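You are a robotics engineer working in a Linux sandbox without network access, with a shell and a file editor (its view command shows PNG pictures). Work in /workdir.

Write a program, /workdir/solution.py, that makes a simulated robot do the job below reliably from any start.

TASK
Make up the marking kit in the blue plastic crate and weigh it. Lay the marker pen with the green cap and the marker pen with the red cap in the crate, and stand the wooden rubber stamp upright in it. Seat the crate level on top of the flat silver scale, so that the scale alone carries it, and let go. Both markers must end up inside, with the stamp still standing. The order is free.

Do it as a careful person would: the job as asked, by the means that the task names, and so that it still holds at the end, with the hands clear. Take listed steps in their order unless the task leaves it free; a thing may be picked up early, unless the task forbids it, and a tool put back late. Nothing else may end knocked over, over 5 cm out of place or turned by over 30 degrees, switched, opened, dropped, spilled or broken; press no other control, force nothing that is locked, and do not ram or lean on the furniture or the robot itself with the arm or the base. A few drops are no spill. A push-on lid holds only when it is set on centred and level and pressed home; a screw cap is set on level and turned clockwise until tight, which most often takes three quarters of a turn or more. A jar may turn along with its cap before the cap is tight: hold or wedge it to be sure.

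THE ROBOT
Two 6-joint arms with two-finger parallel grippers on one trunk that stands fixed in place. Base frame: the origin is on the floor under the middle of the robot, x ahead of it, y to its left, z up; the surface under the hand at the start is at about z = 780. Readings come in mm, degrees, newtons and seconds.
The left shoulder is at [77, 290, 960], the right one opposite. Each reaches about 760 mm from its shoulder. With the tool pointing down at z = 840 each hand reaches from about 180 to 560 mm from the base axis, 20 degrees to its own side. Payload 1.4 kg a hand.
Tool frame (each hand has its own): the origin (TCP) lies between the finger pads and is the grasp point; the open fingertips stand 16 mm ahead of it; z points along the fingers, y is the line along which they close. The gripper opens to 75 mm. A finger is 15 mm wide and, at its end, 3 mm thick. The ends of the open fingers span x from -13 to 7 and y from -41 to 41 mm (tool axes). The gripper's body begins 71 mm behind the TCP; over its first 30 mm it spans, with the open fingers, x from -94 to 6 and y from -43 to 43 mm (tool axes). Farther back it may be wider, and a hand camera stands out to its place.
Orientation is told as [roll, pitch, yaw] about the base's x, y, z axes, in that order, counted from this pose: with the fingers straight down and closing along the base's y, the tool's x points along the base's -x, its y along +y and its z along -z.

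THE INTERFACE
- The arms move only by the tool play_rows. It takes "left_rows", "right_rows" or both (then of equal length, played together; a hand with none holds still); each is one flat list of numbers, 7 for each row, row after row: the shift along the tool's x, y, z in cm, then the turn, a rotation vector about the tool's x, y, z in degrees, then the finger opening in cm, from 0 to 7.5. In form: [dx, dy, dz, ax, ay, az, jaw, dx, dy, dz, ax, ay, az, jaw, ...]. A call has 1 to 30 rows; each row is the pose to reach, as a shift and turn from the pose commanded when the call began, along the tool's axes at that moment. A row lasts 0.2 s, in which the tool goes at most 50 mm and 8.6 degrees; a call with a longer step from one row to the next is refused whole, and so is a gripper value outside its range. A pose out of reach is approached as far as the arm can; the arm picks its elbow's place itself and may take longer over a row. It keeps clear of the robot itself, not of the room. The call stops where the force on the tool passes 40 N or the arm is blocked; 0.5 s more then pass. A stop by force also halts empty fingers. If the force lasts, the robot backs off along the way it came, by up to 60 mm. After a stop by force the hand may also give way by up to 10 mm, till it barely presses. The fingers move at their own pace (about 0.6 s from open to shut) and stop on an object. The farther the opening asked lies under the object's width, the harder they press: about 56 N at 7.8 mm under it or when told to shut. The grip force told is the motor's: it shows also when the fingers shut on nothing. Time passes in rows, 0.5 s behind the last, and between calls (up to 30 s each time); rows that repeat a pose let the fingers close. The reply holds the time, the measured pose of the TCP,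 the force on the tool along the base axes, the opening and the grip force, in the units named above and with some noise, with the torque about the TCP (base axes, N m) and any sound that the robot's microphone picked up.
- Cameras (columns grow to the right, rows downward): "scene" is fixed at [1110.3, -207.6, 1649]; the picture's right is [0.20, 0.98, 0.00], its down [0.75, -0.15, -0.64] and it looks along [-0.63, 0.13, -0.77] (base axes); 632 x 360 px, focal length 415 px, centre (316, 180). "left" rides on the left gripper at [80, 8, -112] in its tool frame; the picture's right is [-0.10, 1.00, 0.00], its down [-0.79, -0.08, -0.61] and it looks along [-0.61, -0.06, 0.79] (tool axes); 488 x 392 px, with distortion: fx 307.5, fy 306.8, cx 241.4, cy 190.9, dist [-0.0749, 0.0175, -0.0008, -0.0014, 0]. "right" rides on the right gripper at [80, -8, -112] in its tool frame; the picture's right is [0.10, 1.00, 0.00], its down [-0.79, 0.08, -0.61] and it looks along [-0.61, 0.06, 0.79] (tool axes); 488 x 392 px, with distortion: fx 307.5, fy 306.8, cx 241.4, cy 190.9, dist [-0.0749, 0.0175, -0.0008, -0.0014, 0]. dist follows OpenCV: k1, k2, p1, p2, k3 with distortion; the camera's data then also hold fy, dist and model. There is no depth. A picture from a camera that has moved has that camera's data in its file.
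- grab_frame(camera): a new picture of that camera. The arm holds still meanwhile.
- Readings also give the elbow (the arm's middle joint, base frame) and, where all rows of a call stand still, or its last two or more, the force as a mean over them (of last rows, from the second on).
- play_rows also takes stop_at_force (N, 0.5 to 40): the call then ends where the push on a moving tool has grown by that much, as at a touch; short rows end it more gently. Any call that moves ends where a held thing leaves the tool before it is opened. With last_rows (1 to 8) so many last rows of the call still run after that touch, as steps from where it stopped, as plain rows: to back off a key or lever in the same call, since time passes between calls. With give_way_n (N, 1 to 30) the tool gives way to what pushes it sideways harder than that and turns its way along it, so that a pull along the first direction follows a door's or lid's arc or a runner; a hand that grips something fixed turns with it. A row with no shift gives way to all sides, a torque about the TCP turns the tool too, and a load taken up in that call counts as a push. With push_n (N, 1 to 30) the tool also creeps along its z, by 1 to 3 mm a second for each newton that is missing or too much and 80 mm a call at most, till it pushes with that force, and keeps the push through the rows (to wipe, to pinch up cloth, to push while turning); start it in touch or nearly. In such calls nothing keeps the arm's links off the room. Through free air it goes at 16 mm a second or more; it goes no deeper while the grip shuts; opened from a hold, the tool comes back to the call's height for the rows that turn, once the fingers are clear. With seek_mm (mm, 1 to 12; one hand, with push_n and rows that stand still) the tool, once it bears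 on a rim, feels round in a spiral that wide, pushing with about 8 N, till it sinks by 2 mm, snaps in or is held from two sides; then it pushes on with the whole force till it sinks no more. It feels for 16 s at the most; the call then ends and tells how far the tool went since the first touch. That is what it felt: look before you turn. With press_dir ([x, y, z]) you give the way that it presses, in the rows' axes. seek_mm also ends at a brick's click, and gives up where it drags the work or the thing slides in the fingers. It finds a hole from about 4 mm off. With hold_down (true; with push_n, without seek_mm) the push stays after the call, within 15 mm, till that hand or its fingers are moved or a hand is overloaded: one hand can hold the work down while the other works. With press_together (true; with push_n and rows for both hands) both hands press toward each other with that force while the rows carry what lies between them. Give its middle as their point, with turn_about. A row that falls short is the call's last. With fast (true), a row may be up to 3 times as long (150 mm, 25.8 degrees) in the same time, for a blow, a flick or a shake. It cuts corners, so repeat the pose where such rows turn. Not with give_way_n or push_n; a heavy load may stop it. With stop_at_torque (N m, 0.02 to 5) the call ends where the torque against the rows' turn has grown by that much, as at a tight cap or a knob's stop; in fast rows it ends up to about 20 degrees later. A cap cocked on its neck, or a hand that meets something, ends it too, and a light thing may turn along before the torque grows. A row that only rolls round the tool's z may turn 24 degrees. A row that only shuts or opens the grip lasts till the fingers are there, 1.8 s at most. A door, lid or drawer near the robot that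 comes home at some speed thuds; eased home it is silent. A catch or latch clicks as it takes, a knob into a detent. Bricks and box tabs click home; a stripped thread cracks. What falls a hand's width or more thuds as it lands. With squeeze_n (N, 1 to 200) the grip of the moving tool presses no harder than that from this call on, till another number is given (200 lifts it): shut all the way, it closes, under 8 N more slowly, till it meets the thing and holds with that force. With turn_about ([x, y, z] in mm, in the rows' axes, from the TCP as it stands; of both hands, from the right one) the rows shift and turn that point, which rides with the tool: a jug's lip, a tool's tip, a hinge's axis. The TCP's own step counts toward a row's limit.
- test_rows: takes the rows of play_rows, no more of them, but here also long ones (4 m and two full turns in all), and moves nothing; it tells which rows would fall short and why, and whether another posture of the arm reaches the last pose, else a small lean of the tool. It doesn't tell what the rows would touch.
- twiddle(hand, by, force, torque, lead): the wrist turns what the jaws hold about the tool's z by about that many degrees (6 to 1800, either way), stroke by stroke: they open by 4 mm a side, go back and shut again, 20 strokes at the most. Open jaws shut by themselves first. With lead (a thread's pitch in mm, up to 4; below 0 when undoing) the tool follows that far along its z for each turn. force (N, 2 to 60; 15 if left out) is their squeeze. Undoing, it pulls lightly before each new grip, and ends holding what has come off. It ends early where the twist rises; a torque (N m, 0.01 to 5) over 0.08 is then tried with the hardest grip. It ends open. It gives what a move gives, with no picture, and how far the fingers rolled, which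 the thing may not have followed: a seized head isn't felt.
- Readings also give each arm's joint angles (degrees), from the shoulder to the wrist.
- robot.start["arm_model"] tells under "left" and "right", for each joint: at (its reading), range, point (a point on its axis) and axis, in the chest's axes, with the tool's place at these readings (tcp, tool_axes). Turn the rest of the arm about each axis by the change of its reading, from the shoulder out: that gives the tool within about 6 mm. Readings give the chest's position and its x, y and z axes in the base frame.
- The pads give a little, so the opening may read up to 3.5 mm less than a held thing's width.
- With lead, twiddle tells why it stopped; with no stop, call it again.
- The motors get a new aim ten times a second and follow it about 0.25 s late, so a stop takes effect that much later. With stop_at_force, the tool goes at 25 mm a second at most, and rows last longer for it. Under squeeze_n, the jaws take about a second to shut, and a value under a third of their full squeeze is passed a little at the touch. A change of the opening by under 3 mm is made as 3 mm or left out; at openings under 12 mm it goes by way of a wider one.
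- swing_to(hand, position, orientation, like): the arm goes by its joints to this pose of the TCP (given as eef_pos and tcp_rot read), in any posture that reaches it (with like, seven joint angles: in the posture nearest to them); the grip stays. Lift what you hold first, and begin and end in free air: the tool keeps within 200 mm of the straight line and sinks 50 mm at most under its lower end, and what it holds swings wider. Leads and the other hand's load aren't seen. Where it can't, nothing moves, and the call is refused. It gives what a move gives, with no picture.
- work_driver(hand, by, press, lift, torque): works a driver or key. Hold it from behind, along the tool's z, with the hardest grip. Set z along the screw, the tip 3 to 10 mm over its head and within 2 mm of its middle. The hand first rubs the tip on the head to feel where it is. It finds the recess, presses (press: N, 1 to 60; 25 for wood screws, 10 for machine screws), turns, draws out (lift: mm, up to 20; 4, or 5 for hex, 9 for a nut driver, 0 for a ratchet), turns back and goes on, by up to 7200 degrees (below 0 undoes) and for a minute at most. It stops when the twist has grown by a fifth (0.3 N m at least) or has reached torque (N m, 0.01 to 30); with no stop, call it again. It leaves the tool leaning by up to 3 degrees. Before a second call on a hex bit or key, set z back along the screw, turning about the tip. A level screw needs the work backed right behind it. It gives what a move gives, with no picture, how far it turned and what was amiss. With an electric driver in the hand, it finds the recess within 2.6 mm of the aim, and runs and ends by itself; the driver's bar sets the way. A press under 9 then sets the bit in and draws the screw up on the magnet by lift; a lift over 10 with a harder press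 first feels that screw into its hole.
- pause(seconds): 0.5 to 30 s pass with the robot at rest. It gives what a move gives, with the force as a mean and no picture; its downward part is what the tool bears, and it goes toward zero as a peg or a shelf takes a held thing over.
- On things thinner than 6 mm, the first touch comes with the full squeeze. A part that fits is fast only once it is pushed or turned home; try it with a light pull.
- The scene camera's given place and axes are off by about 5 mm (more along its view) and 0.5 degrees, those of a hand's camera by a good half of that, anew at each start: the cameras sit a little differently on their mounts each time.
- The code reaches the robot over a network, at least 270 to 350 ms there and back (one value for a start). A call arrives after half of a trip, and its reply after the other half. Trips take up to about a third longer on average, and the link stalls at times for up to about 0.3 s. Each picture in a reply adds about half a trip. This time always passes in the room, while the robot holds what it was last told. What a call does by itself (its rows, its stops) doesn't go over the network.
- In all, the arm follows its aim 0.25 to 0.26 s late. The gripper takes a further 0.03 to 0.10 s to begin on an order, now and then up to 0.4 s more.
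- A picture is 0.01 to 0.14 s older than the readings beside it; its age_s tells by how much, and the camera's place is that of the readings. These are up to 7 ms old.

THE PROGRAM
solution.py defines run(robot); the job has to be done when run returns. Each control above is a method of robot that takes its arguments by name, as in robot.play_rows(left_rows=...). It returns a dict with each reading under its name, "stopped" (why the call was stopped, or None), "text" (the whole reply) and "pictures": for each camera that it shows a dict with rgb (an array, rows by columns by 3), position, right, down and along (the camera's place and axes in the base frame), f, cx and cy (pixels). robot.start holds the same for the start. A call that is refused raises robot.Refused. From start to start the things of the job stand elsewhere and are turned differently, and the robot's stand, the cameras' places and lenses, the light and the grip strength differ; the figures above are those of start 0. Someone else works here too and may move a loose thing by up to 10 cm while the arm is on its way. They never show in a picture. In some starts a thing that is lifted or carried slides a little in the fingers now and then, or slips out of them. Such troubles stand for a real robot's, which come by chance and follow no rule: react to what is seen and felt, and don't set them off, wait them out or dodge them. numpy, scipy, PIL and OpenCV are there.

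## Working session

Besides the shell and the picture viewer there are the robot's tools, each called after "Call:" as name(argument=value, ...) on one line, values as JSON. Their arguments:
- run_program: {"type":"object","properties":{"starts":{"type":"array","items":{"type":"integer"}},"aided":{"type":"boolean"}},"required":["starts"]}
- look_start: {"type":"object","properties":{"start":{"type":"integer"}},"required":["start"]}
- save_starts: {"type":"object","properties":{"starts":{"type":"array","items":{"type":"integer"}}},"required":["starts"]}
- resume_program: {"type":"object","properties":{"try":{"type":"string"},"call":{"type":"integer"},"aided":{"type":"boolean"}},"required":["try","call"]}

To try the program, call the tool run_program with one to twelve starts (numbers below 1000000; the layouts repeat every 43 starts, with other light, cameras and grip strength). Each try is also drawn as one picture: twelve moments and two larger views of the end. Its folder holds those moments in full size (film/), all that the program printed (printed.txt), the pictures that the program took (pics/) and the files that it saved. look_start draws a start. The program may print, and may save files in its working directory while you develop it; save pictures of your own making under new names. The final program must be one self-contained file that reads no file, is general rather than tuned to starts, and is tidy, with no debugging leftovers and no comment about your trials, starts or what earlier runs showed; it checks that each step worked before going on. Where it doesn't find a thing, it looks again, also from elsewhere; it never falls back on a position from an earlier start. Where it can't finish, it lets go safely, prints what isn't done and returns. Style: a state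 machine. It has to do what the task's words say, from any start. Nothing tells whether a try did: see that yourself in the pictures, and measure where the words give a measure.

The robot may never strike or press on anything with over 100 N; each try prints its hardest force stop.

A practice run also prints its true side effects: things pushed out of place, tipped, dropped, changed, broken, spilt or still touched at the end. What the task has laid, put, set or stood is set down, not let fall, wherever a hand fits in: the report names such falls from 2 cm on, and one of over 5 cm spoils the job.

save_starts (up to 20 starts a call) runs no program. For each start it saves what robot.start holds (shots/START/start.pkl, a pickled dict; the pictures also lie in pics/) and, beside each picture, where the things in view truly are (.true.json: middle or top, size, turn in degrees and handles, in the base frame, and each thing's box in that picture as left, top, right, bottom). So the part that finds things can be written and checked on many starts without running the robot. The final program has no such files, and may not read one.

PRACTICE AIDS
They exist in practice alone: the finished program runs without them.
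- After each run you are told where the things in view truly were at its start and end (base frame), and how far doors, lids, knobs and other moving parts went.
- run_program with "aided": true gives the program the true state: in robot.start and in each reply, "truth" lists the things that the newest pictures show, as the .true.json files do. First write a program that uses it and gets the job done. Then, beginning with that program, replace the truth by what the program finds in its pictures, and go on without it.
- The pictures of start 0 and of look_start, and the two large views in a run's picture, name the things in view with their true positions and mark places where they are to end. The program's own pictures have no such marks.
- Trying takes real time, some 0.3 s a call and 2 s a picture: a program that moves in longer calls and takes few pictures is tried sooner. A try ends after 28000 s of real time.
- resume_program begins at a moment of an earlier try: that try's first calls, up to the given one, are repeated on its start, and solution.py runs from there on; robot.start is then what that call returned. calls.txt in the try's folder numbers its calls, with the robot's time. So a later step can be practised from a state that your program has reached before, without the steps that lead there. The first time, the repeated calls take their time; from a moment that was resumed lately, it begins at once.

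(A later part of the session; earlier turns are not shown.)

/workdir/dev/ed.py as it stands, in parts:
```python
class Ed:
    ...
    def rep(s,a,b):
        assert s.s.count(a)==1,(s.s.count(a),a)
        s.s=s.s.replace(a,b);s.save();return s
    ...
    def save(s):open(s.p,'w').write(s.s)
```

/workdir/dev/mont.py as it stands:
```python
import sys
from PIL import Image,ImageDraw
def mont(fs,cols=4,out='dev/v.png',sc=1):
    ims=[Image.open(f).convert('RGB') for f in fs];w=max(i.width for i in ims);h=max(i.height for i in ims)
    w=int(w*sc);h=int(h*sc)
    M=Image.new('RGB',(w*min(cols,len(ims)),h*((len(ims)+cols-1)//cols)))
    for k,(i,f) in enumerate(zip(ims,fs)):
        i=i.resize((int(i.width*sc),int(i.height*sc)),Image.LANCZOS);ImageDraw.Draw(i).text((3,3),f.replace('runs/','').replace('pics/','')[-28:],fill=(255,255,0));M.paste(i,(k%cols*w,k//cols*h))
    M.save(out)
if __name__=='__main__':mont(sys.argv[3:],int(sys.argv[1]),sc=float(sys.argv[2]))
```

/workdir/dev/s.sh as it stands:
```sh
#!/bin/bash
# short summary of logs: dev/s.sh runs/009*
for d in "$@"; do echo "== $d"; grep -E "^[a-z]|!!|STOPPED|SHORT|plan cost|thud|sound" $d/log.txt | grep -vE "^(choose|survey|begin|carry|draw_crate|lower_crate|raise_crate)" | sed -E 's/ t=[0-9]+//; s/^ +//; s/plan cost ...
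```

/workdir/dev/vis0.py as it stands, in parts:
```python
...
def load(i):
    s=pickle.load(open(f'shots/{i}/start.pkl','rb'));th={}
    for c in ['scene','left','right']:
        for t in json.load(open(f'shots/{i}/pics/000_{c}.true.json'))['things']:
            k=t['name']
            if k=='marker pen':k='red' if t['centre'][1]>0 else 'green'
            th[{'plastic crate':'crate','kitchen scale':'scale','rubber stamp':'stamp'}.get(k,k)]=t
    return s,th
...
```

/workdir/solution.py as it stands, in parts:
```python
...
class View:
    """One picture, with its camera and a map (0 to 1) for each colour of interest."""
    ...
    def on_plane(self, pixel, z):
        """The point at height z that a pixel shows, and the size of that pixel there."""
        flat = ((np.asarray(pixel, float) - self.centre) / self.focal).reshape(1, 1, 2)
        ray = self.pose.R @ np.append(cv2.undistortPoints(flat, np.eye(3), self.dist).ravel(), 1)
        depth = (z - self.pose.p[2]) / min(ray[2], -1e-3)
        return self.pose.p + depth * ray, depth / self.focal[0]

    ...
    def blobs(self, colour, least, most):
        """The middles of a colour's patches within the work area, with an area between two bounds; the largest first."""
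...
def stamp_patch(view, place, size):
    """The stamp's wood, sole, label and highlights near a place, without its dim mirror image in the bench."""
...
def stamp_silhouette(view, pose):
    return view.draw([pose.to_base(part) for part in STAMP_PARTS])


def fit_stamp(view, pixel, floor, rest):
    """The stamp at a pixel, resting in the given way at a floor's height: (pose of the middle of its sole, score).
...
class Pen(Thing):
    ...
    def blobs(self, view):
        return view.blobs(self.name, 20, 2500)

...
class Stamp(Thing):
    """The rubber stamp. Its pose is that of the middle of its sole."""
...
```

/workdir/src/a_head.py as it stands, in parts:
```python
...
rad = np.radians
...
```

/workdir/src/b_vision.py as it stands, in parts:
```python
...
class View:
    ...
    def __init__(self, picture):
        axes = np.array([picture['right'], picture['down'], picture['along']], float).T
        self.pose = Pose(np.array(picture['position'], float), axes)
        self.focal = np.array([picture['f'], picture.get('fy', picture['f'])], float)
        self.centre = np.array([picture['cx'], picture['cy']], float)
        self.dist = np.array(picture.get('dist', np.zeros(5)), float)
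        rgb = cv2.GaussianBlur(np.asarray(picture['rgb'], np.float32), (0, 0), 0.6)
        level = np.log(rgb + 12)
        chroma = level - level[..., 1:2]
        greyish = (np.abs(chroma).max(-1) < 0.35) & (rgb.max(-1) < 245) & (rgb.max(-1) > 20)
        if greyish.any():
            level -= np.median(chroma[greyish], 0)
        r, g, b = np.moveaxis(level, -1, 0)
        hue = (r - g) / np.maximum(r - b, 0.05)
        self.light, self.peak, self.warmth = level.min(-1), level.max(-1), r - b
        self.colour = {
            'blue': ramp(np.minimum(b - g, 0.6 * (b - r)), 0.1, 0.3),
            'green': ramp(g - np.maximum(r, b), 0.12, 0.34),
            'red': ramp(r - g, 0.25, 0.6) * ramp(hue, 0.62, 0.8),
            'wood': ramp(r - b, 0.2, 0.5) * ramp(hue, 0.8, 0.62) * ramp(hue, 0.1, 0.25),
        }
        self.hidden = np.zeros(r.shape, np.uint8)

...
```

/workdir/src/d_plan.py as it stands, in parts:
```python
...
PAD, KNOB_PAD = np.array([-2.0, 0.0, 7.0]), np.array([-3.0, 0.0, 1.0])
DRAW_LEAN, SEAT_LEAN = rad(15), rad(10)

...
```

```bash
cd /workdir; cat src/c_motion.py; cat dev/hook.py; cat dev/ed.py; cat dev/pics.py
```

```text
# ---------------------------------------------------------------- the arms

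SIDES, OTHER = {'left': 1, 'right': -1}, {'left': 'right', 'right': 'left'}
FINGERS_DOWN = np.diag([-1.0, 1.0, -1.0])
UPPER_ARM, FOREARM, FOREARM_CRANK = 264.0, float(np.hypot(245, 60)), float(np.arctan2(60, 245))
SHOULDER_OUT, WRIST_LINK, WRIST_TO_TCP = 20.0, 74.0, np.array([44.0, 0.0, 166.3])
LOWEST, HIGHEST = rad([-100, -60, 25, -80, 25, -113]), rad([100, 112, 160, 85, 155, 113])
FINGERTIP, WIDE_OPEN = 16.0, 75.0
OUT_OF_REACH = 'out of reach'
NO_LOAD = np.zeros((0, 4))


def shoulder(side):
    return np.array([60.0, 300.0 * SIDES[side], 960.0])


def tool_axes(yaw, roll, pitch):
    """Fingers down, pitched about their closing line, rolled and then turned."""
    return turn('z', yaw) @ turn('x', roll) @ turn('y', pitch) @ FINGERS_DOWN


def arm_plane(heading):
    """The normal of the plane that the arm works in, and its directions by their angle below the level."""
    out = np.stack([np.cos(heading), np.sin(heading), 0 * heading], -1)
    return np.cross(UP, out), lambda dip: out * np.cos(dip)[..., None] - UP * np.sin(dip)[..., None]


def forward(side, joints):
    """Tool place, tool axes and balls (middles, radii) round the arm for a stack of joint angles."""
    heading, lean, bend, nod, swivel, spin = np.moveaxis(joints, -1, 0)
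    normal, direction = arm_plane(heading)
    dip = lean + bend - np.pi / 2
    elbow = shoulder(side) + SHOULDER_OUT * direction(0 * dip) + UPPER_ARM * direction(lean - np.pi / 2)
    wrist = elbow + FOREARM * direction(dip - FOREARM_CRANK)
    link, under = direction(dip + nod), direction(dip + nod + np.pi / 2)
    z = link * np.sin(swivel)[..., None] + normal * np.cos(swivel)[..., None]
    x = under * np.cos(spin)[..., None] + np.cross(z, under) * np.sin(spin)[..., None]
    axes = np.stack([x, np.cross(z, x), z], -1)
    knuckle = wrist + WRIST_LINK * link
    middles = [knuckle - 65 * under + 5 * link, wrist, elbow] + [wrist - back * direction(dip) for back in (60, 120, 180)]
    return knuckle + axes @ WRIST_TO_TCP, axes, (np.stack(middles, -2), np.array([40.0, 42, 45, 30, 30, 30]))


def inverse(side, place, axes):
    """Joint angles for a stack of tool poses, and the least angle left to a joint's limit (below 0: out of reach)."""
    x, z = axes[..., 0], axes[..., 2]
    knuckle = place - axes @ WRIST_TO_TCP - shoulder(side)
    heading = np.arctan2(knuckle[..., 1], knuckle[..., 0])
    normal, direction = arm_plane(heading)
    out = direction(0 * heading)
    dip = np.arctan2(-z[..., 2], (z * out).sum(-1))
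    wrist = knuckle - WRIST_LINK * direction(dip) - SHOULDER_OUT * out
    span = np.linalg.norm(wrist, axis=-1)
    fold = np.arccos(np.clip((span ** 2 - UPPER_ARM ** 2 - FOREARM ** 2) / (2 * UPPER_ARM * FOREARM), -1, 1))
    lean = (np.arctan2((wrist * out).sum(-1), wrist[..., 2])
            - np.arctan2(FOREARM * np.sin(fold), UPPER_ARM + FOREARM * np.cos(fold)))
    bend = fold + FOREARM_CRANK
    under = direction(dip + np.pi / 2)
    spin = np.arctan2((x * np.cross(z, under)).sum(-1), (x * under).sum(-1))
    swivel = np.arccos(np.clip((z * normal).sum(-1), -1, 1))
    joints = np.stack([heading, lean, bend, dip - lean - bend + np.pi / 2, swivel, spin], -1)
    stretch = rad(0.6) * (UPPER_ARM + FOREARM - 8 - span)
    return joints, np.minimum(np.minimum(joints - LOWEST, HIGHEST - joints).min(-1), stretch)


def hand_balls(side, jaw):
    """Balls (x, y, z, radius) round the hand in its tool frame; the first four are the fingertips."""
    finger = [(-6, 1.5, 12, 4), (2, 1.5, 12, 4), (-4, 3, -8, 9), (-8, 7, -30, 13), (-8, 12, -56, 15),
              (-35, 10, -57, 14), (-60, 10, -64, 12), (-85, 8, -66, 12)]
    balls = [(x, sign * (jaw / 2 + y), z, radius) for x, y, z, radius in finger for sign in (1, -1)]
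    balls += [(x, y, -84, 19) for x in (-12, -45, -78) for y in (-28, 0, 28)]
    balls += [(-44, 0, -120, 32), (-44, 0, -160, 34), (20, 0, -118, 10), (50, 0, -115, 10), (82, 8 * SIDES[side], -114, 21)]
    return np.array(balls, float)


def body_balls(side, joints, jaw, load=NO_LOAD):
    """Middles and radii of the balls round the load, the hand and the arm, in that order."""
    place, axes, (middles, radii) = forward(side, joints)
    balls = np.vstack([load, hand_balls(side, jaw)])
    on_tool = place[..., None, :] + balls[:, :3] @ np.swapaxes(axes, -1, -2)
    return np.concatenate([on_tool, middles], -2), np.concatenate([balls[:, 3], radii])


def gaps(middles, radii, boxes):
    """For each ball, its distance from the nearest box."""
    least = np.full(middles.shape[:-1], 200.0)
    for box in boxes:
        least = np.minimum(least, box.distance(middles.reshape(-1, 3)).reshape(least.shape))
    return least - radii


def plan_way(side, start, goal, boxes, jaw, load=NO_LOAD):
    """Joint angles at the corners of a way that keeps clear of the boxes and the table, or None."""
    shares = np.linspace(0, 1, 11)[1:, None]
    weights = np.array([2.5, 2.5, 2, 1.2, 1, 0.6])

    def clearance(joints):
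        middles, radii = body_balls(side, joints, jaw, load)
        return np.minimum(gaps(middles, radii, boxes), middles[..., 2] - radii - TABLE + 10).min(-1)

    def judge(vias):
        ends = np.ones((len(vias), 1, 1))
        corners = np.concatenate([start * ends, vias, goal * ends], 1)
        legs = np.diff(corners, axis=1)
        free = clearance(corners[:, :-1, None] + shares * legs[:, :, None])
        lengths = np.linalg.norm(legs * weights, axis=-1)
        crowding = (np.maximum(45 - free, 0) / 20) ** 3
        return (lengths * (1 + 3 * crowding.mean(-1))).sum(-1) + crowding.max((1, 2)), free.min((1, 2))

    seeds = []
    for first, last in rad(grid([0, 10, 20, 32, 45], [0, 10, 20, 32, 45])):
        a, b = start - first * np.eye(6)[1], goal - last * np.eye(6)[1]
        seeds.append([a, (a + b) / 2, b])
    vias = np.clip(seeds, LOWEST, HIGHEST)
    wanted = min(35.0, clearance(start) - 2, clearance(goal) - 2)
    random = np.random.default_rng(0)
    for attempt in range(16):
        costs, least = judge(vias)
        order = np.argsort(costs)
        best, free = vias[order[0]], least[order[0]]
        if free >= wanted and (attempt >= 4 or free >= 35):
            break
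        noise = random.normal(size=(80, 3, 6)) * (random.random((80, 3, 1)) < 0.6) * 0.3 * 0.88 ** attempt / weights
        vias = np.vstack([best[None], np.clip(vias[order[random.integers(6, size=80)]] + noise, LOWEST, HIGHEST)])
    return np.vstack([start, best, goal]) if free >= min(wanted - 3, 8) else None


class Setback(Exception):
    """A step did not work; the job takes a new look and goes on from there."""


class Arm:
    """One arm. Its soft joints leave the tool's pose some way off the commanded aim."""

    def __init__(self, robot, side):
        self.robot, self.side = robot, side
        self.note(robot.start)
        self.aim = self.pose
        self.jaw = min(self.width, WIDE_OPEN)
        self.load = NO_LOAD

    def note(self, reply):
        axes = Rotation.from_euler('xyz', reply[f'{self.side}_tcp_rot'], degrees=True).as_matrix() @ FINGERS_DOWN
        self.pose = Pose(np.array(reply[f'{self.side}_eef_pos'], float), axes)
        self.width = max(float(reply[f'{self.side}_gripper_width']), 0.0)
        self.joints = inverse(self.side, self.pose.p, self.pose.R)[0]

    def play(self, aims, **options):
        """Go through aims, given in the base frame. Returns why the arm stopped, or None."""
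        for first in range(0, len(aims), 30):
            rows = []
            for aim in aims[first:first + 30]:
                step = self.aim.inverse() @ aim
                rows += [*step.p / 10, *Rotation.from_matrix(step.R).as_rotvec(degrees=True), self.jaw / 10]
            reply = self.robot.play_rows(**{f'{self.side}_rows': [float(v) for v in rows]}, **options)
            self.note(reply)
            if reply['stopped'] or OUT_OF_REACH in reply['text']:
                self.aim = self.pose
                return reply['stopped'] or OUT_OF_REACH
            self.aim = aim
        return None

    def follow(self, aims):
        stopped = aims and self.play(self.aim.line_to(aims[0], 40.0, rad(8)) + aims[1:])
        if stopped and (stopped != OUT_OF_REACH or np.linalg.norm(self.pose.p - aims[-1].p) > 25):
            raise Setback(f'the {self.side} arm was stopped: {stopped}')

    def move(self, aim, step=20.0):
        self.follow(self.aim.line_to(aim, step))

    def shift(self, by, step=10.0):
        """Move from where the tool is, whatever it was pressing on."""
        self.move(self.pose.shifted(by), step)

    def ease(self):
        """Stop pressing on whatever the tool touches."""
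        self.move(self.pose, 8)

    def feel_down(self, steps=3):
        """Sink by small steps till the tool stops following, because it bears on something."""
        for _ in range(steps):
            height = self.pose.p[2]
            self.move(self.aim.shifted(-6 * UP), 4)
            if self.pose.p[2] > height - 3:
                return

    def nudge(self, goal, step=20.0):
        """Change the aim by what the tool lacks of a pose."""
        self.move(Pose(self.aim.p + goal.p - self.pose.p, goal.R @ self.pose.R.T @ self.aim.R), step)

    def set_jaw(self, jaw, **options):
        self.jaw = jaw
        self.play([self.aim] * (4 if jaw == 0 else 2), **options)

    def settle_at(self, pose):
        """Name a nearby pose outright, so that the aim is known exactly again."""
        angles = Rotation.from_matrix(pose.R @ FINGERS_DOWN).as_euler('xyz', degrees=True)
        self.note(self.robot.swing_to(hand=self.side, position=pose.p.tolist(), orientation=angles.tolist()))
        self.aim = pose

    def way_to(self, goal, boxes):
        """Poses on a way to another pose that is clear of the boxes."""
        joints = inverse(self.side, goal.p, goal.R)[0]
        corners = plan_way(self.side, self.joints, joints, boxes, max(self.width, self.jaw), self.load)
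        if corners is None:
            raise Setback(f'there is no free way for the {self.side} arm')
        poses = []
        for a, b in zip(corners, corners[1:]):
            places, axes, _ = forward(self.side, np.linspace(a, b, 41))
            spins = Rotation.from_matrix(np.swapaxes(axes[:-1], 1, 2) @ axes[1:]).magnitude()
            count = int(40 * max(np.linalg.norm(np.diff(places, axis=0), axis=1).max() / 32, spins.max() / rad(7))) + 1
            poses += map(Pose, *forward(self.side, np.linspace(a, b, count + 1)[1:])[:2])
        return poses

    def reach(self, goal, boxes):
        self.follow(self.way_to(goal, boxes))

    def look(self):
        """A picture of the hand's camera, with the hand's own parts marked as unseen."""
        view = View(self.robot.grab_frame(camera=self.side)['pictures'][self.side])
        finger = np.vstack([grid([-9, 8], [-1.5, 5], [17]), grid([-45, 6], [-1.5, 30], [-60])]) + [0, self.width / 2, 0]
        parts = [finger, finger * [1, -1, 1], grid([-95, 6], [-68, 68], [-59, -110])]
        view.hidden = view.draw([self.pose.to_base(part) for part in parts])
        return view


# ======== dev hook
import time as _time
_T={};_DQ=False
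_L=open('log.txt','w')
def _log(*a):
    print(*a,file=_L,flush=True)
def _f(v,n=0):return '['+' '.join('%.*f'%(n,x) for x in np.ravel(v))+']'
def _truth(r):
    for t in r.get('truth') or []:
        k={'plastic crate':'crate','kitchen scale':'scale','rubber stamp':'stamp'}.get(t['name'],t['name'])
        if k=='marker pen':
            c=np.array(t['centre']);known=[n for n in('red','green') if n in _T]
            pens=[u for u in r['truth'] if u['name']=='marker pen']
            if len(known)<2:k='red' if c[1]>0 else 'green'
            elif len(pens)==2:
                o=np.array([u for u in pens if u is not t][0]['centre']);P=_T.get('_p') or {n:np.array(_T[n]['centre']) for n in known}
                d=lambda a,b:np.sqrt(np.linalg.norm(a-b))
                k='red' if d(c,P['red'])+d(o,P['green'])<d(c,P['green'])+d(o,P['red']) else 'green'
            else:
                k=min(known,key=lambda n:np.linalg.norm(c-_T[n]['centre']))
                if _T.get('_held') in known and np.linalg.norm(c-_T[k]['centre'])>15:k=_T['_held']
        _T[k]=t
    if 'red' in _T and 'green' in _T:_T['_p']={n:np.array(_T[n]['centre']) for n in('red','green')}
class _Robot:
    def __init__(s,r):s.r=r;s.start=r.start;s.Refused=r.Refused;s.n=0;s.last=r.start;s.pics=0;s.t=0;_truth(r.start)
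    def __getattr__(s,k):
        def f(**kw):
            r=getattr(s.r,k)(**kw);s.n+=1;s.last=r;s.t=r.get('clock',s.t);_truth(r)
            if k=='grab_frame':s.pics+=1;_log('   #%d pic %s'%(s.n,kw['camera']))
            if r.get('stopped'):_log('   #%d STOPPED'%s.n,r['stopped'])
            for x in r:
                if ' hand' in x:_log('   #%d SHORT'%s.n,x,r[x])
            if 'sound' in r.get('text','') or 'thud' in r.get('text',''):_log('   #%d'%s.n,[l for l in r['text'].split('\n') if 'sound' in l or 'thud' in l])
            return r
        return f
def _wrap_state(name):
    g=getattr(Job,name)
    def f(self):
        _log('%s #%d t=%.0f'%(name,self.robot.n,self.robot.t),self.thing.name if self.thing and name in('pick','search','rake') else '')
        if name=='pick':
            _T['_held']=self.thing.name
            _log('   plan cost %.1f tilt %.0f into=%s tool'%(self.move.cost,np.degrees(np.arccos(min(1,-self.move.grasp.tool.R[2,2]))),self.move.into_crate),_f(self.move.grasp.tool.p),self.move.side[0]+' sq%d roll %d'%(self.move.grasp.squeeze,np.degrees(np.arcsin(self.move.grasp.tool.R[2,1]))))
        if name=='set_down':_log('   plan cost %.1f tilt %.0f'%(self.landing.cost,np.degrees(np.arccos(min(1,-self.landing.tool.R[2,2])))),'at',_f(self.crate.to_local(self.landing.thing.p)))
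        if name=='grip_crate':_log('   goal',_f(self.goal*[1,1,57.3,57.3]))
        try:return g(self)
        except Exception as e:_log('   !!',repr(e));raise
    f.__name__=name;setattr(Job,name,f)
for _n in 'begin survey search search_scale choose choose_thing rake pick carry set_down grip_crate raise_crate draw_crate lower_crate check_kit recover finish'.split():_wrap_state(_n)
_spot=Job.spot
def _spot2(self,thing,view):
    s=_spot(self,thing,view);pose,score=s.pose,s.score;t=_T.get(thing.name);o='   spot %s %.2f'%(thing.name,score)
    if pose is not None:
        c=pose.to_base(UP*39*(thing.name=='stamp'))
        o+=' '+_f(pose.p)+' yaw %.0f up %.1f%s'%(np.degrees(pose.yaw),pose.R[2,2],' IN'*s.inside)
        if t:o+=' err '+_f(c[:2]-t['centre'][:2])+' %.0f'%np.degrees(wrap(pose.yaw-rad(t['yaw']),np.pi))
    if t:o+=' | true %s tilt %s'%(_f(t['centre']),t.get('tilt'))
    _log(o);return s
Job.spot=_spot2
_fc=Job.find_crate
def _fc2(self,view,*a):
    c=_fc(self,view,*a);t=_T.get('crate');o='   crate '+_f(self.stand*[1,1,57.3,57.3],1)
    if t:o+=' err '+_f(self.crate.to_base([0,0,85])-t['centre'])+' %.1f'%np.degrees(wrap(self.stand[2]-rad(t['yaw']),np.pi))+' tilt %s'%t.get('tilt')
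    if self.arm is not None and len(self.arm.load) and self.thing.name in _T:
        t=_T[self.thing.name];h=self.hold.p if self.thing.name!='stamp' else self.hold.to_base(UP*39)
        o+='\n   held: model '+_f(h)+' true '+_f(self.arm.pose.to_local(t['centre']))+' tilt %s'%t.get('tilt')
    if a and 'scale' in _T:o+=' scale '+_f(_T['scale']['centre'][:2])+(' stamp %s'%_T['stamp'].get('tilt') if 'stamp' in _T else '')
    _log(o);return c
Job.find_crate=_fc2
def _logged(name,fmt):
    g=globals()[name]
    def f(*a,**k):
        r=g(*a,**k);_log('   '+name,fmt(r,a));return r
    globals()[name]=f
_logged('fit_plate',lambda r,a:_f(r[0].p)+' %.0f %.2f'%(np.degrees(r[0].yaw),r[1])+(' true '+_f(_T['scale']['centre']) if 'scale' in _T and a[1] is SCALE_HALF else ''))
_logged('plan_crate_grip',lambda r,a:'%.1f '%r.cost+_f(r.tool.p)+' tilt %.0f'%np.degrees(np.arccos(-r.tool.R[2,2])))
_play=Arm.play
def _play2(self,poses,*a,**k):
    r=_play(self,poses,*a,**k);g=poses[-1];l=self.robot.last
    _log('   #%d %s n=%d at'%(self.robot.n,self.side[0],len(poses)),_f(self.pose.p),'off',_f(self.pose.p-g.p),_f(Rotation.from_matrix(self.pose.R@g.R.T).as_rotvec(degrees=True)),*(['dq',_f(np.degrees(self.joints-inverse(self.side,g.p,g.R)[0]),1)] if _DQ else []),'F',_f(l[self.side+'_ft_force']),'w %.1f'%self.width)
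    return r
Arm.play=_play2
_nudge=Arm.nudge
def _nudge2(self,goal,*a):
    _nudge(self,goal,*a);_log('      nudge miss',_f(self.pose.p-goal.p,1))
Arm.nudge=_nudge2
def run(robot):
    job=Job(_Robot(robot));job.run()
    print('calls',job.robot.n,'pics',job.robot.pics,'clock',job.robot.t,'setbacks',job.setbacks)
class Ed:
    def __init__(s,p):s.p='/workdir/'+p;s.s=open(s.p).read()
    def rep(s,a,b):
        assert s.s.count(a)==1,(s.s.count(a),a)
        s.s=s.s.replace(a,b);s.save();return s
    def cut(s,a,b,new):
        i=s.s.index(a);j=s.s.index(b,i+1) if b else len(s.s);s.s=s.s[:i]+new+s.s[j:];s.save();return s
    def save(s):open(s.p,'w').write(s.s)
# dev/pics.py run call1 call2 ... -> montage of pictures taken at those call numbers
import sys,glob,os,re,subprocess
d=sys.argv[1];files=sorted(f for f in glob.glob(d+'/pics/*.png') if not os.path.basename(f).startswith('000'))
nums=[int(m[1]) for m in re.finditer(r'#(\d+) pic',open(d+'/log.txt').read())]
sel=[files[nums.index(int(a))] for a in sys.argv[3:]]
subprocess.run(['python3','dev/mont.py',sys.argv[2],'1']+sel);print(sel)
```

```bash
cd /workdir; cp -r src dev/src_v023; ls runs | tail -20; dev/s.sh runs/023_start9; grep -n -E "^[a-z]|spot stamp|!!|pic (left|right)" runs/023_start9/log.txt | sed -n '1,200p' | cut -c1-160 | tail -70
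```

```text
021_start3
021_start5
021_start7
022_start10
022_start12
022_start16
022_start28
022_start3
022_start5
022_start7
023_start0
023_start11
023_start13
023_start15
023_start17
023_start3
023_start4
023_start6
023_start8
023_start9
== runs/023_start9
pick #5 green;c 2.7 tilt 8  [382 -240 796] r sq40 roll 0;set_down #20 ;c 2.7 tilt 28 at [-20 -0 21];pick #30 red;c 4.6 tilt 24  [610 335 795] l sq40 roll 7;#41 STOPPED stopped in row 6 (left hand): the held thing left the tool; the commanded pose is now the measured one;#41 SHORT stopped in row 6 (left hand) the held thing left the tool; the commanded pose is now the measured one;!! Setback('the left arm was stopped: stopped in row 6 (left hand): the held thing left the tool; the commanded pose is now the measured one');recover #41 ;pick #46 red;c 5.1 tilt 24  [625 337 795] l sq40 roll 7;set_down #60 ;c 0.6 tilt 23 at [-100 0 21];pick #69 stamp;c 7.3 tilt 9  [554 413 798] l sq40 roll 5;set_down #83 ;c 6.5 tilt 18 at [-20 -40 12];grip_crate #92 ;rake #110 stamp;!! Setback('the stamp is out of reach');recover #110 ;search #112 stamp;grip_crate #114 ;check_kit #152 ;finish #159 ;

13:choose #5 t=10 
14:choose_thing #5 t=10 
15:pick #5 t=10 green
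19:   #8 pic right
23:   #10 pic right
33:carry #16 t=36 
39:set_down #20 t=48 
48:   #26 pic right
50:survey #26 t=57 
57:   spot stamp 0.80 [554 412 780] yaw 90 up 1.0 err [-7 2] 1 | true [561 410 819] tilt 0
58:choose #30 t=68 
59:choose_thing #30 t=68 
60:pick #30 t=68 red
64:   #33 pic left
68:   #35 pic left
80:   !! Setback('the left arm was stopped: stopped in row 6 (left hand): the held thing left the tool; the commanded pose is now the measured one')
81:recover #41 t=95 
84:survey #43 t=99 
91:   spot stamp 0.80 [555 411 780] yaw 101 up 1.0 err [-6 1] 12 | true [561 410 819] tilt 0
92:choose #46 t=107 
93:choose_thing #46 t=107 
94:pick #46 t=107 red
98:   #49 pic left
102:   #51 pic left
112:carry #57 t=132 
118:set_down #60 t=142 
127:   #66 pic left
129:survey #66 t=150 
135:   spot stamp 0.79 [555 412 780] yaw 94 up 1.0 err [-6 2] 5 | true [561 410 819] tilt 0
136:choose #69 t=158 
137:choose_thing #69 t=158 
138:pick #69 t=158 stamp
142:   #72 pic left
143:   spot stamp 0.89 [562 415 780] yaw 91 up 1.0 err [1 5] 2 | true [561 410 819] tilt 0
146:   #74 pic left
147:   spot stamp 0.87 [560 415 780] yaw 88 up 1.0 err [-1 5] -1 | true [561 410 819] tilt 0
156:carry #80 t=190 
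162:set_down #83 t=201 
171:   #89 pic left
172:   spot stamp 0.80 [546 79 823] yaw 88 up -0.3 IN err [-0 -27] -0 | true [545 68 831] tilt 0
173:survey #89 t=210 
179:choose #92 t=219 
180:grip_crate #92 t=219 
196:draw_crate #100 t=237 
203:lower_crate #104 t=244 
207:survey #107 t=249 
213:choose #110 t=256 
214:choose_thing #110 t=256 
215:rake #110 t=256 stamp
216:   !! Setback('the stamp is out of reach')
217:recover #110 t=256 
219:survey #111 t=261 
224:choose #112 t=261 
225:search #112 t=261 stamp
227:   #114 pic left
228:   spot stamp 0.93 [454 92 792] yaw 87 up 1.0 IN err [11 -0] 1 | true [443 92 831] tilt 0
229:choose #114 t=271 
230:grip_crate #114 t=271 
247:raise_crate #124 t=295 
257:draw_crate #130 t=303 
273:lower_crate #140 t=321 
286:survey #149 t=335 
291:choose #152 t=341 
292:check_kit #152 t=341 
294:   #154 pic right
295:   spot stamp 0.91 [641 -190 810] yaw 94 up 1.0 IN err [2 10] 4 | true [639 -200 849] tilt 0
299:   #156 pic right
301:survey #156 t=350 
307:choose #159 t=356 
308:finish #159 t=356 
```

```bash
cd /workdir; python3 dev/pics.py runs/023_start9 2 89 114
```

```text
['runs/023_start9/pics/113_left.png', 'runs/023_start9/pics/138_left.png']
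```

View /workdir/dev/v.png

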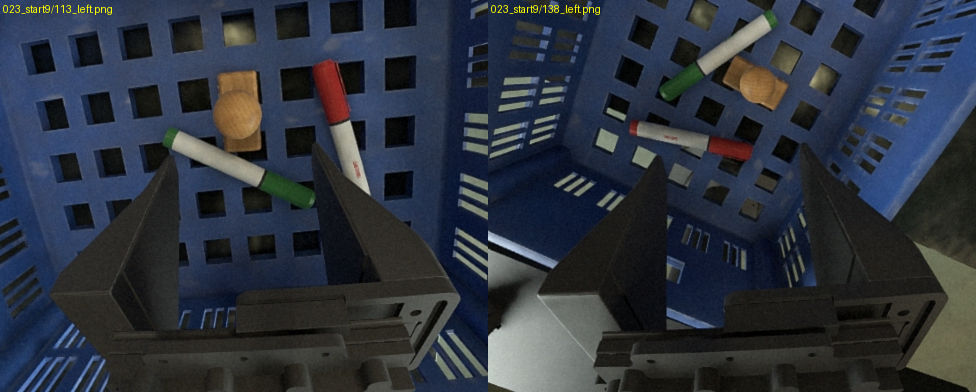

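```bash
cd /workdir; cat dev/hp.py; cat > dev/t1.py <<'E'
import sys,json;sys.path.insert(0,'.')
import numpy as np,cv2
from PIL import Image
import solution as S
f='runs/023_start9/pics/113_left'
j=json.load(open(f+'.json'));print(j.keys())
j['rgb']=np.array(Image.open(f+'.png').convert('RGB'))
v=S.View(j)
for px in S.Stamp('s').blobs(v):
    for r in S.STAMP_RESTS:
        p,s=S.fit_stamp(v,px,792,r);print(px,r,p.p.round(),round(s,2))
    place,size=v.on_plane(px,792+35)
    m=S.stamp_patch(v,place,size)
    p,s=S.fit_stamp(v,px,792,'upright')
    d=S.stamp_silhouette(v,p)
    im=j['rgb'].copy();im[m>0,0]=255;im[d>0,1]=255
    Image.fromarray(np.hstack([j['rgb'],im])[30:200]).resize((1952,340)).save('dev/v.png')
E
python3 dev/t1.py
```

```text
import glob,re,os
exec(open('dev/vis0.py').read())
for f in 'a_head b_vision c_motion d_plan'.split():exec(open(f'src/{f}.py').read())
def hand_views(d,states=('pick',)):
    files=sorted(f for f in glob.glob(d+'/pics/*.png') if not os.path.basename(f).startswith('000'))
    k=-1;state='';w=75;out=[];lines=open(d+'/log.txt').read().split('\n')
    for n,l in enumerate(lines):
        if re.match('[a-z]',l):state=l
        m=re.search(r' w ([\d.]+)$',l)
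        if m:w=float(m[1])
        if ' pic ' in l:k+=1
        m=re.match(r'   spot (\w+) ([\d.]+).*true \[(.*)\] tilt (\S+)',l)
        if m and state.split()[0] in states and 'scene' not in files[k]:
            side='left' if 'left' in files[k] else 'right';v=View(pic(files[k]))
            ax=np.array([[-.1*SIDES[side],1,0],[-.79,-.08*SIDES[side],-.61],[-.61,-.06*SIDES[side],.79]]).T
            tool=v.pose@Pose(np.array([80,8*SIDES[side],-112.]),Rotation.from_matrix(ax).as_matrix()).inverse()
            finger=np.vstack([grid([-9,8],[-1.5,5],[17]),grid([-45,6],[-1.5,30],[-60])])+[0,w/2,0]
            v.hidden=v.draw([tool.to_base(p) for p in [finger,finger*[1,-1,1],grid([-95,6],[-68,68],[-59,-110])]])
            end=[x for x in lines[n:n+9] if re.search(r'n=4 at .* w (1\d|2\d|3[0-5])',x)]
            out.append(dict(file=files[k],view=v,tool=tool,name=m[1],true=np.array(m[3].split(),float),state=state,tilt=m[4],end=re.search(r'at \S+ \S+ (\d+)\] off \S+ \S+ (\S+)\].* w (.*)',end[0]).groups() if end else ''))
    return out
dict_keys(['position', 'right', 'down', 'along', 'f', 'cx', 'cy', 'fy', 'dist', 'model', 'age_s'])
[235.17460655 123.63015738] upright [553.  76. 792.] 0.65
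[235.17460655 123.63015738] on its face [565. 110. 808.] 0.63
[235.17460655 123.63015738] on its end [546.  46. 823.] 0.64
[268.50242326 376.93591815] upright [538. 276. 792.] 0.36
[268.50242326 376.93591815] on its face [524. 271. 808.] 0.36
[268.50242326 376.93591815] on its end [524. 277. 823.] 0.37
[194.94066318  93.71553229] upright [546.  67. 792.] 0.62
[194.94066318  93.71553229] on its face [561.  84. 808.] 0.58
[194.94066318  93.71553229] on its end [546.  84. 823.] 0.72
[238.16297468  32.91455696] upright [546.  58. 792.] 0.71
[238.16297468  32.91455696] on its face [551.  82. 808.] 0.65
[238.16297468  32.91455696] on its end [546.  79. 823.] 0.8
[295.01713062  81.98286938] upright [546.  66. 792.] 0.66
[295.01713062  81.98286938] on its face [561.  84. 808.] 0.59
[295.01713062  81.98286938] on its end [546.  83. 823.] 0.73
[190.61448598  39.30841121] upright [546.  51. 792.] 0.71
[190.61448598  39.30841121] on its face [542.   7. 808.] 0.55
[190.61448598  39.30841121] on its end [548.  78. 823.] 0.74
[148.48501362 101.51498638] upright [555.  69. 792.] 0.62
[148.48501362 101.51498638] on its face [552.  84. 808.] 0.57
[148.48501362 101.51498638] on its end [558.  85. 823.] 0.62
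[254.67114094 198.13087248] upright [556.  86. 792.] 0.73
[254.67114094 198.13087248] on its face [561.  76. 808.] 0.56
[254.67114094 198.13087248] on its end [558.  76. 823.] 0.53
[301.13571429 140.48571429] upright [546.  70. 792.] 0.79
[301.13571429 140.48571429] on its face [558.  65. 808.] 0.4
[301.13571429 140.48571429] on its end [545.  47. 823.] 0.6
[433.75647668 315.89637306] upright [423. 235. 792.] 0.46
[433.75647668 315.89637306] on its face [418. 271. 808.] 0.53
[433.75647668 315.89637306] on its end [413. 214. 823.] 0.53
[344.76209677 141.9516129 ] upright [460. 138. 792.] 0.45
[344.76209677 141.9516129 ] on its face [462. 111. 808.] 0.52
[344.76209677 141.9516129 ] on its end [468. 124. 823.] 0.76
[138.88505747 207.47126437] upright [616. 148. 792.] 0.25
[138.88505747 207.47126437] on its face [618. 148. 808.] 0.4
[138.88505747 207.47126437] on its end [598. 152. 823.] 0.38
[213.85227273 203.94318182] upright [554.  90. 792.] 0.69
[213.85227273 203.94318182] on its face [560.  77. 808.] 0.48
[213.85227273 203.94318182] on its end [565.  80. 823.] 0.54
```

View /workdir/dev/v.png

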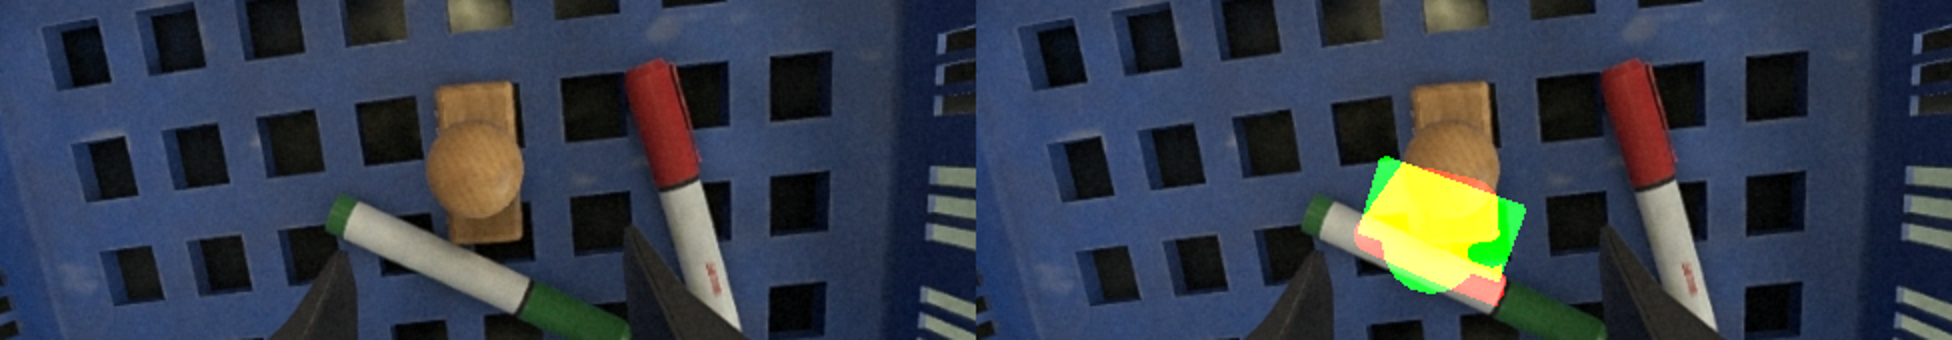

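```bash
cd /workdir; cat > dev/t2.py <<'E'
import sys,glob,os
import numpy as np,cv2
from PIL import Image
def wb(rgb,t=0.35):
    rgb=cv2.GaussianBlur(rgb.astype(np.float32),(0,0),.6);level=np.log(rgb+12);chroma=level-level[...,1:2]
    g=(np.abs(chroma).max(-1)<t)&(rgb.max(-1)<245)&(rgb.max(-1)>20)
    return np.median(chroma[g],0)[[0,2]],g.mean(),np.median(chroma[335:385,130:380].reshape(-1,3),0)[[0,2]] if rgb.shape[0]>380 else 0
for d in sys.argv[1:]:
    for cam in('left','right','scene'):
        fs=sorted(glob.glob(d+'/pics/*%s.png'%cam))
        r=[wb(np.array(Image.open(f).convert('RGB'))) for f in fs]
        print(d[-8:],cam,' '.join('%d,%d'%tuple(100*x[0]) for x in r[:14]))
        if cam!='scene':print('      body',' '.join('%d,%d'%tuple(100*x[2]) for x in r[:14]))
E
python3 dev/t2.py runs/023_start{9,0,4,13}
```

```text
3_start9 left -4,-8 -4,-2 -4,-2 -4,-3 -4,-2 -8,11 -4,-5 -4,-5 -9,14 -4,-2
      body -2,-4 -3,-3 -3,-2 -3,-3 -3,-2 -3,-3 -3,-4 -2,-4 2,-9 1,-8
3_start9 right -10,-8 -9,-10 -9,-9 -16,21 -9,-1 -9,0
      body -9,-1 -8,-2 -8,-2 -4,-2 -7,-2 -7,-3
3_start9 scene 0,-17 0,-17 0,-17 0,-17 0,-17 0,-16 -1,-16 0,-16 -1,-16 0,-17 0,-17 0,-17 0,-17 0,-17
3_start0 left -5,-4 -5,-5 -4,-3 -4,-2 -5,3 -5,-4 -5,-4 -4,8
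      body -4,-1 0,-3 -4,-1 -4,-1 -3,0 -1,-2 -1,-2 0,2
3_start0 right -4,-5 -4,-7 -4,-6 -4,-6 -6,6 -3,-1
      body -2,-3 -2,-3 -2,-3 -2,-3 0,-3 -1,-4
3_start0 scene -4,-7 -4,-7 -4,-7 -4,-7 -4,-7 -4,-7 -4,-7 -4,-7 -4,-7 -4,-7 -4,-7 -4,-7 -4,-7 -4,-7
3_start4 left -10,-5 -11,-6 -10,-3 -10,-3 -11,7 -9,-3 -9,-2 -11,5
      body -8,-1 -5,-5 -9,1 -9,1 -9,2 -8,0 -8,0 -9,1
3_start4 right -7,-8 -6,-11 -6,-11 -15,20 -6,0
      body -5,-3 -4,-4 -5,-3 -5,-1 -4,-5
3_start4 scene -3,-13 -3,-13 -3,-13 -3,-13 -3,-13 -3,-13 -3,-13 -3,-13 -3,-13 -3,-13 -3,-13 -3,-13 -3,-13 -3,-13
_start13 left -5,0 -5,0 -6,2 -4,0 -3,0 -4,5 -4,0 -4,0 -4,4
      body -4,2 -4,2 -4,2 -3,4 -3,4 -4,4 -3,2 -3,2 -4,3
_start13 right -8,-4 -7,-5 -7,-4 -6,9 -8,3
      body -8,2 -7,1 -7,1 -4,4 -7,2
_start13 scene -2,-9 -2,-9 -2,-9 -2,-9 -2,-9 -2,-9 -2,-8 -3,-9 -2,-9 -2,-9 -2,-9 -2,-9 -3,-8 -3,-8
```

```bash
cd /workdir; cat > dev/t2.py <<'E'
import sys,glob,os
import numpy as np,cv2
from PIL import Image
def wb(rgb):
    rgb=cv2.GaussianBlur(rgb.astype(np.float32),(0,0),.6);level=np.log(rgb+12);chroma=level-level[...,1:2]
    g=(np.abs(chroma).max(-1)<.35)&(rgb.max(-1)<245)&(rgb.max(-1)>20)
    br=chroma[...,2]-chroma[...,0]
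    out=[]
    nb=lambda t,k:cv2.dilate((br>t).astype(np.uint8),np.ones((k,k)))==0
    for m in (g,g&(br<.25),g&nb(.4,9),g&nb(.35,15),g&nb(.3,21)):
        out.append(np.median(chroma[m],0)[[0,2]] if m.any() else [0,0])
    return out
D=[]
for d in sys.argv[1:]:
    for cam in('left','right'):
        fs=sorted(glob.glob(d+'/pics/*%s.png'%cam))
        r=np.array([wb(np.array(Image.open(f).convert('RGB'))) for f in fs])
        ref=np.median(r[:,3],0);dev=(r-ref);D.append(dev[...,1]-dev[...,0])
        if d.endswith(('t9','t4')):print(d[-8:],cam,ref.round(2),(100*(r[...,1]-r[...,0])).T.round().astype(int)[[0,3]].tolist())
D=np.vstack(D);print(len(D));print(np.percentile(D,[0,2,10,50,90,98,100],axis=0).round(2))
E
python3 dev/t2.py runs/023_start* runs/022_start*
```

```text
3_start4 left [-0.1  -0.04] [[6, 4, 7, 7, 19, 6, 6, 17], [5, 4, 6, 6, 12, 6, 6, 13]]
3_start4 right [-0.07 -0.09] [[-1, -5, -5, 36, 7], [-2, -5, -5, 6, -1]]
3_start9 left [-0.04 -0.05] [[-4, 1, 1, 1, 1, 19, -2, -2, 24, 2], [-7, 0, 0, 0, 0, 1, -2, -2, -11, -7]]
3_start9 right [-0.08 -0.07] [[2, -1, 0, 38, 8, 9], [0, -1, 0, 4, 5, 3]]
240
[[-0.04 -0.08 -0.09 -0.1  -0.1 ]
 [-0.02 -0.04 -0.04 -0.04 -0.06]
 [-0.01 -0.02 -0.02 -0.02 -0.02]
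 [ 0.01  0.    0.    0.   -0.  ]
 [ 0.09  0.04  0.05  0.04  0.03]
 [ 0.3   0.08  0.08  0.07  0.06]
 [ 0.46  0.1   0.17  0.11  0.1 ]]
```

```bash
cd /workdir; python3 - <<'E'
import sys;sys.path.insert(0,'dev')
from ed import Ed
Ed('src/b_vision.py').rep("""        greyish = (np.abs(chroma).max(-1) < 0.35) & (rgb.max(-1) < 245) & (rgb.max(-1) > 20)
""","""        bluish = chroma[..., 2] - chroma[..., 0] > 0.25
        greyish = (np.abs(chroma).max(-1) < 0.35) & ~bluish & (rgb.max(-1) < 245) & (rgb.max(-1) > 20)
""")
Ed('src/d_plan.py').rep("rad(15), rad(10)","rad(13), rad(9)")
E
dev/build.sh dev; python3 dev/t1.py; cat dev/allviews.py; ls dev; ls shots | wc -l
```

```text
1696 solution.py
dict_keys(['position', 'right', 'down', 'along', 'f', 'cx', 'cy', 'fy', 'dist', 'model', 'age_s'])
[239.3342627  111.53965304] upright [546.  70. 792.] 0.92
[239.3342627  111.53965304] on its face [550.  38. 808.] 0.49
[239.3342627  111.53965304] on its end [546.  45. 823.] 0.68
exec(open('dev/hp.py').read())
out=[]
for d in sorted(glob.glob('runs/0[12][0145]_*')):
    if d<'runs/008' or not os.path.exists(d+'/log.txt') or d.startswith('runs/013'):continue
    for h in hand_views(d,('pick','search','set_down','check_kit')):
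        out.append(dict(file=h['file'],hidden=h['view'].hidden,tool=(h['tool'].p,h['tool'].R),name=h['name'],true=h['true'],state=h['state'].split()[0],tilt=h['tilt']))
pickle.dump(out,open('dev/views.pkl','wb'));print(len(out))
G.pkl
allviews.py
build.sh
collect.py
d.sh
droop.py
e1.py
ed.py
exp1.py
exp2.py
hand.pkl
hook.py
hp.py
kin.py
lay.py
lib0.py
m0.png
m1.png
m2.png
mont.py
ov.py
pics.py
s.sh
shape.py
shape2.py
sim.py
slide.py
src_v012
src_v014
src_v020
src_v023
t.py
t1.py
t2.py
t27.py
tl.py
tlean.py
tp.py
ts.py
ts.txt
ts2.py
tv.pkl
tv.py
tw.pkl
tw.py
tw2.py
tw3.py
v.png
views.pkl
vis0.py
70
```

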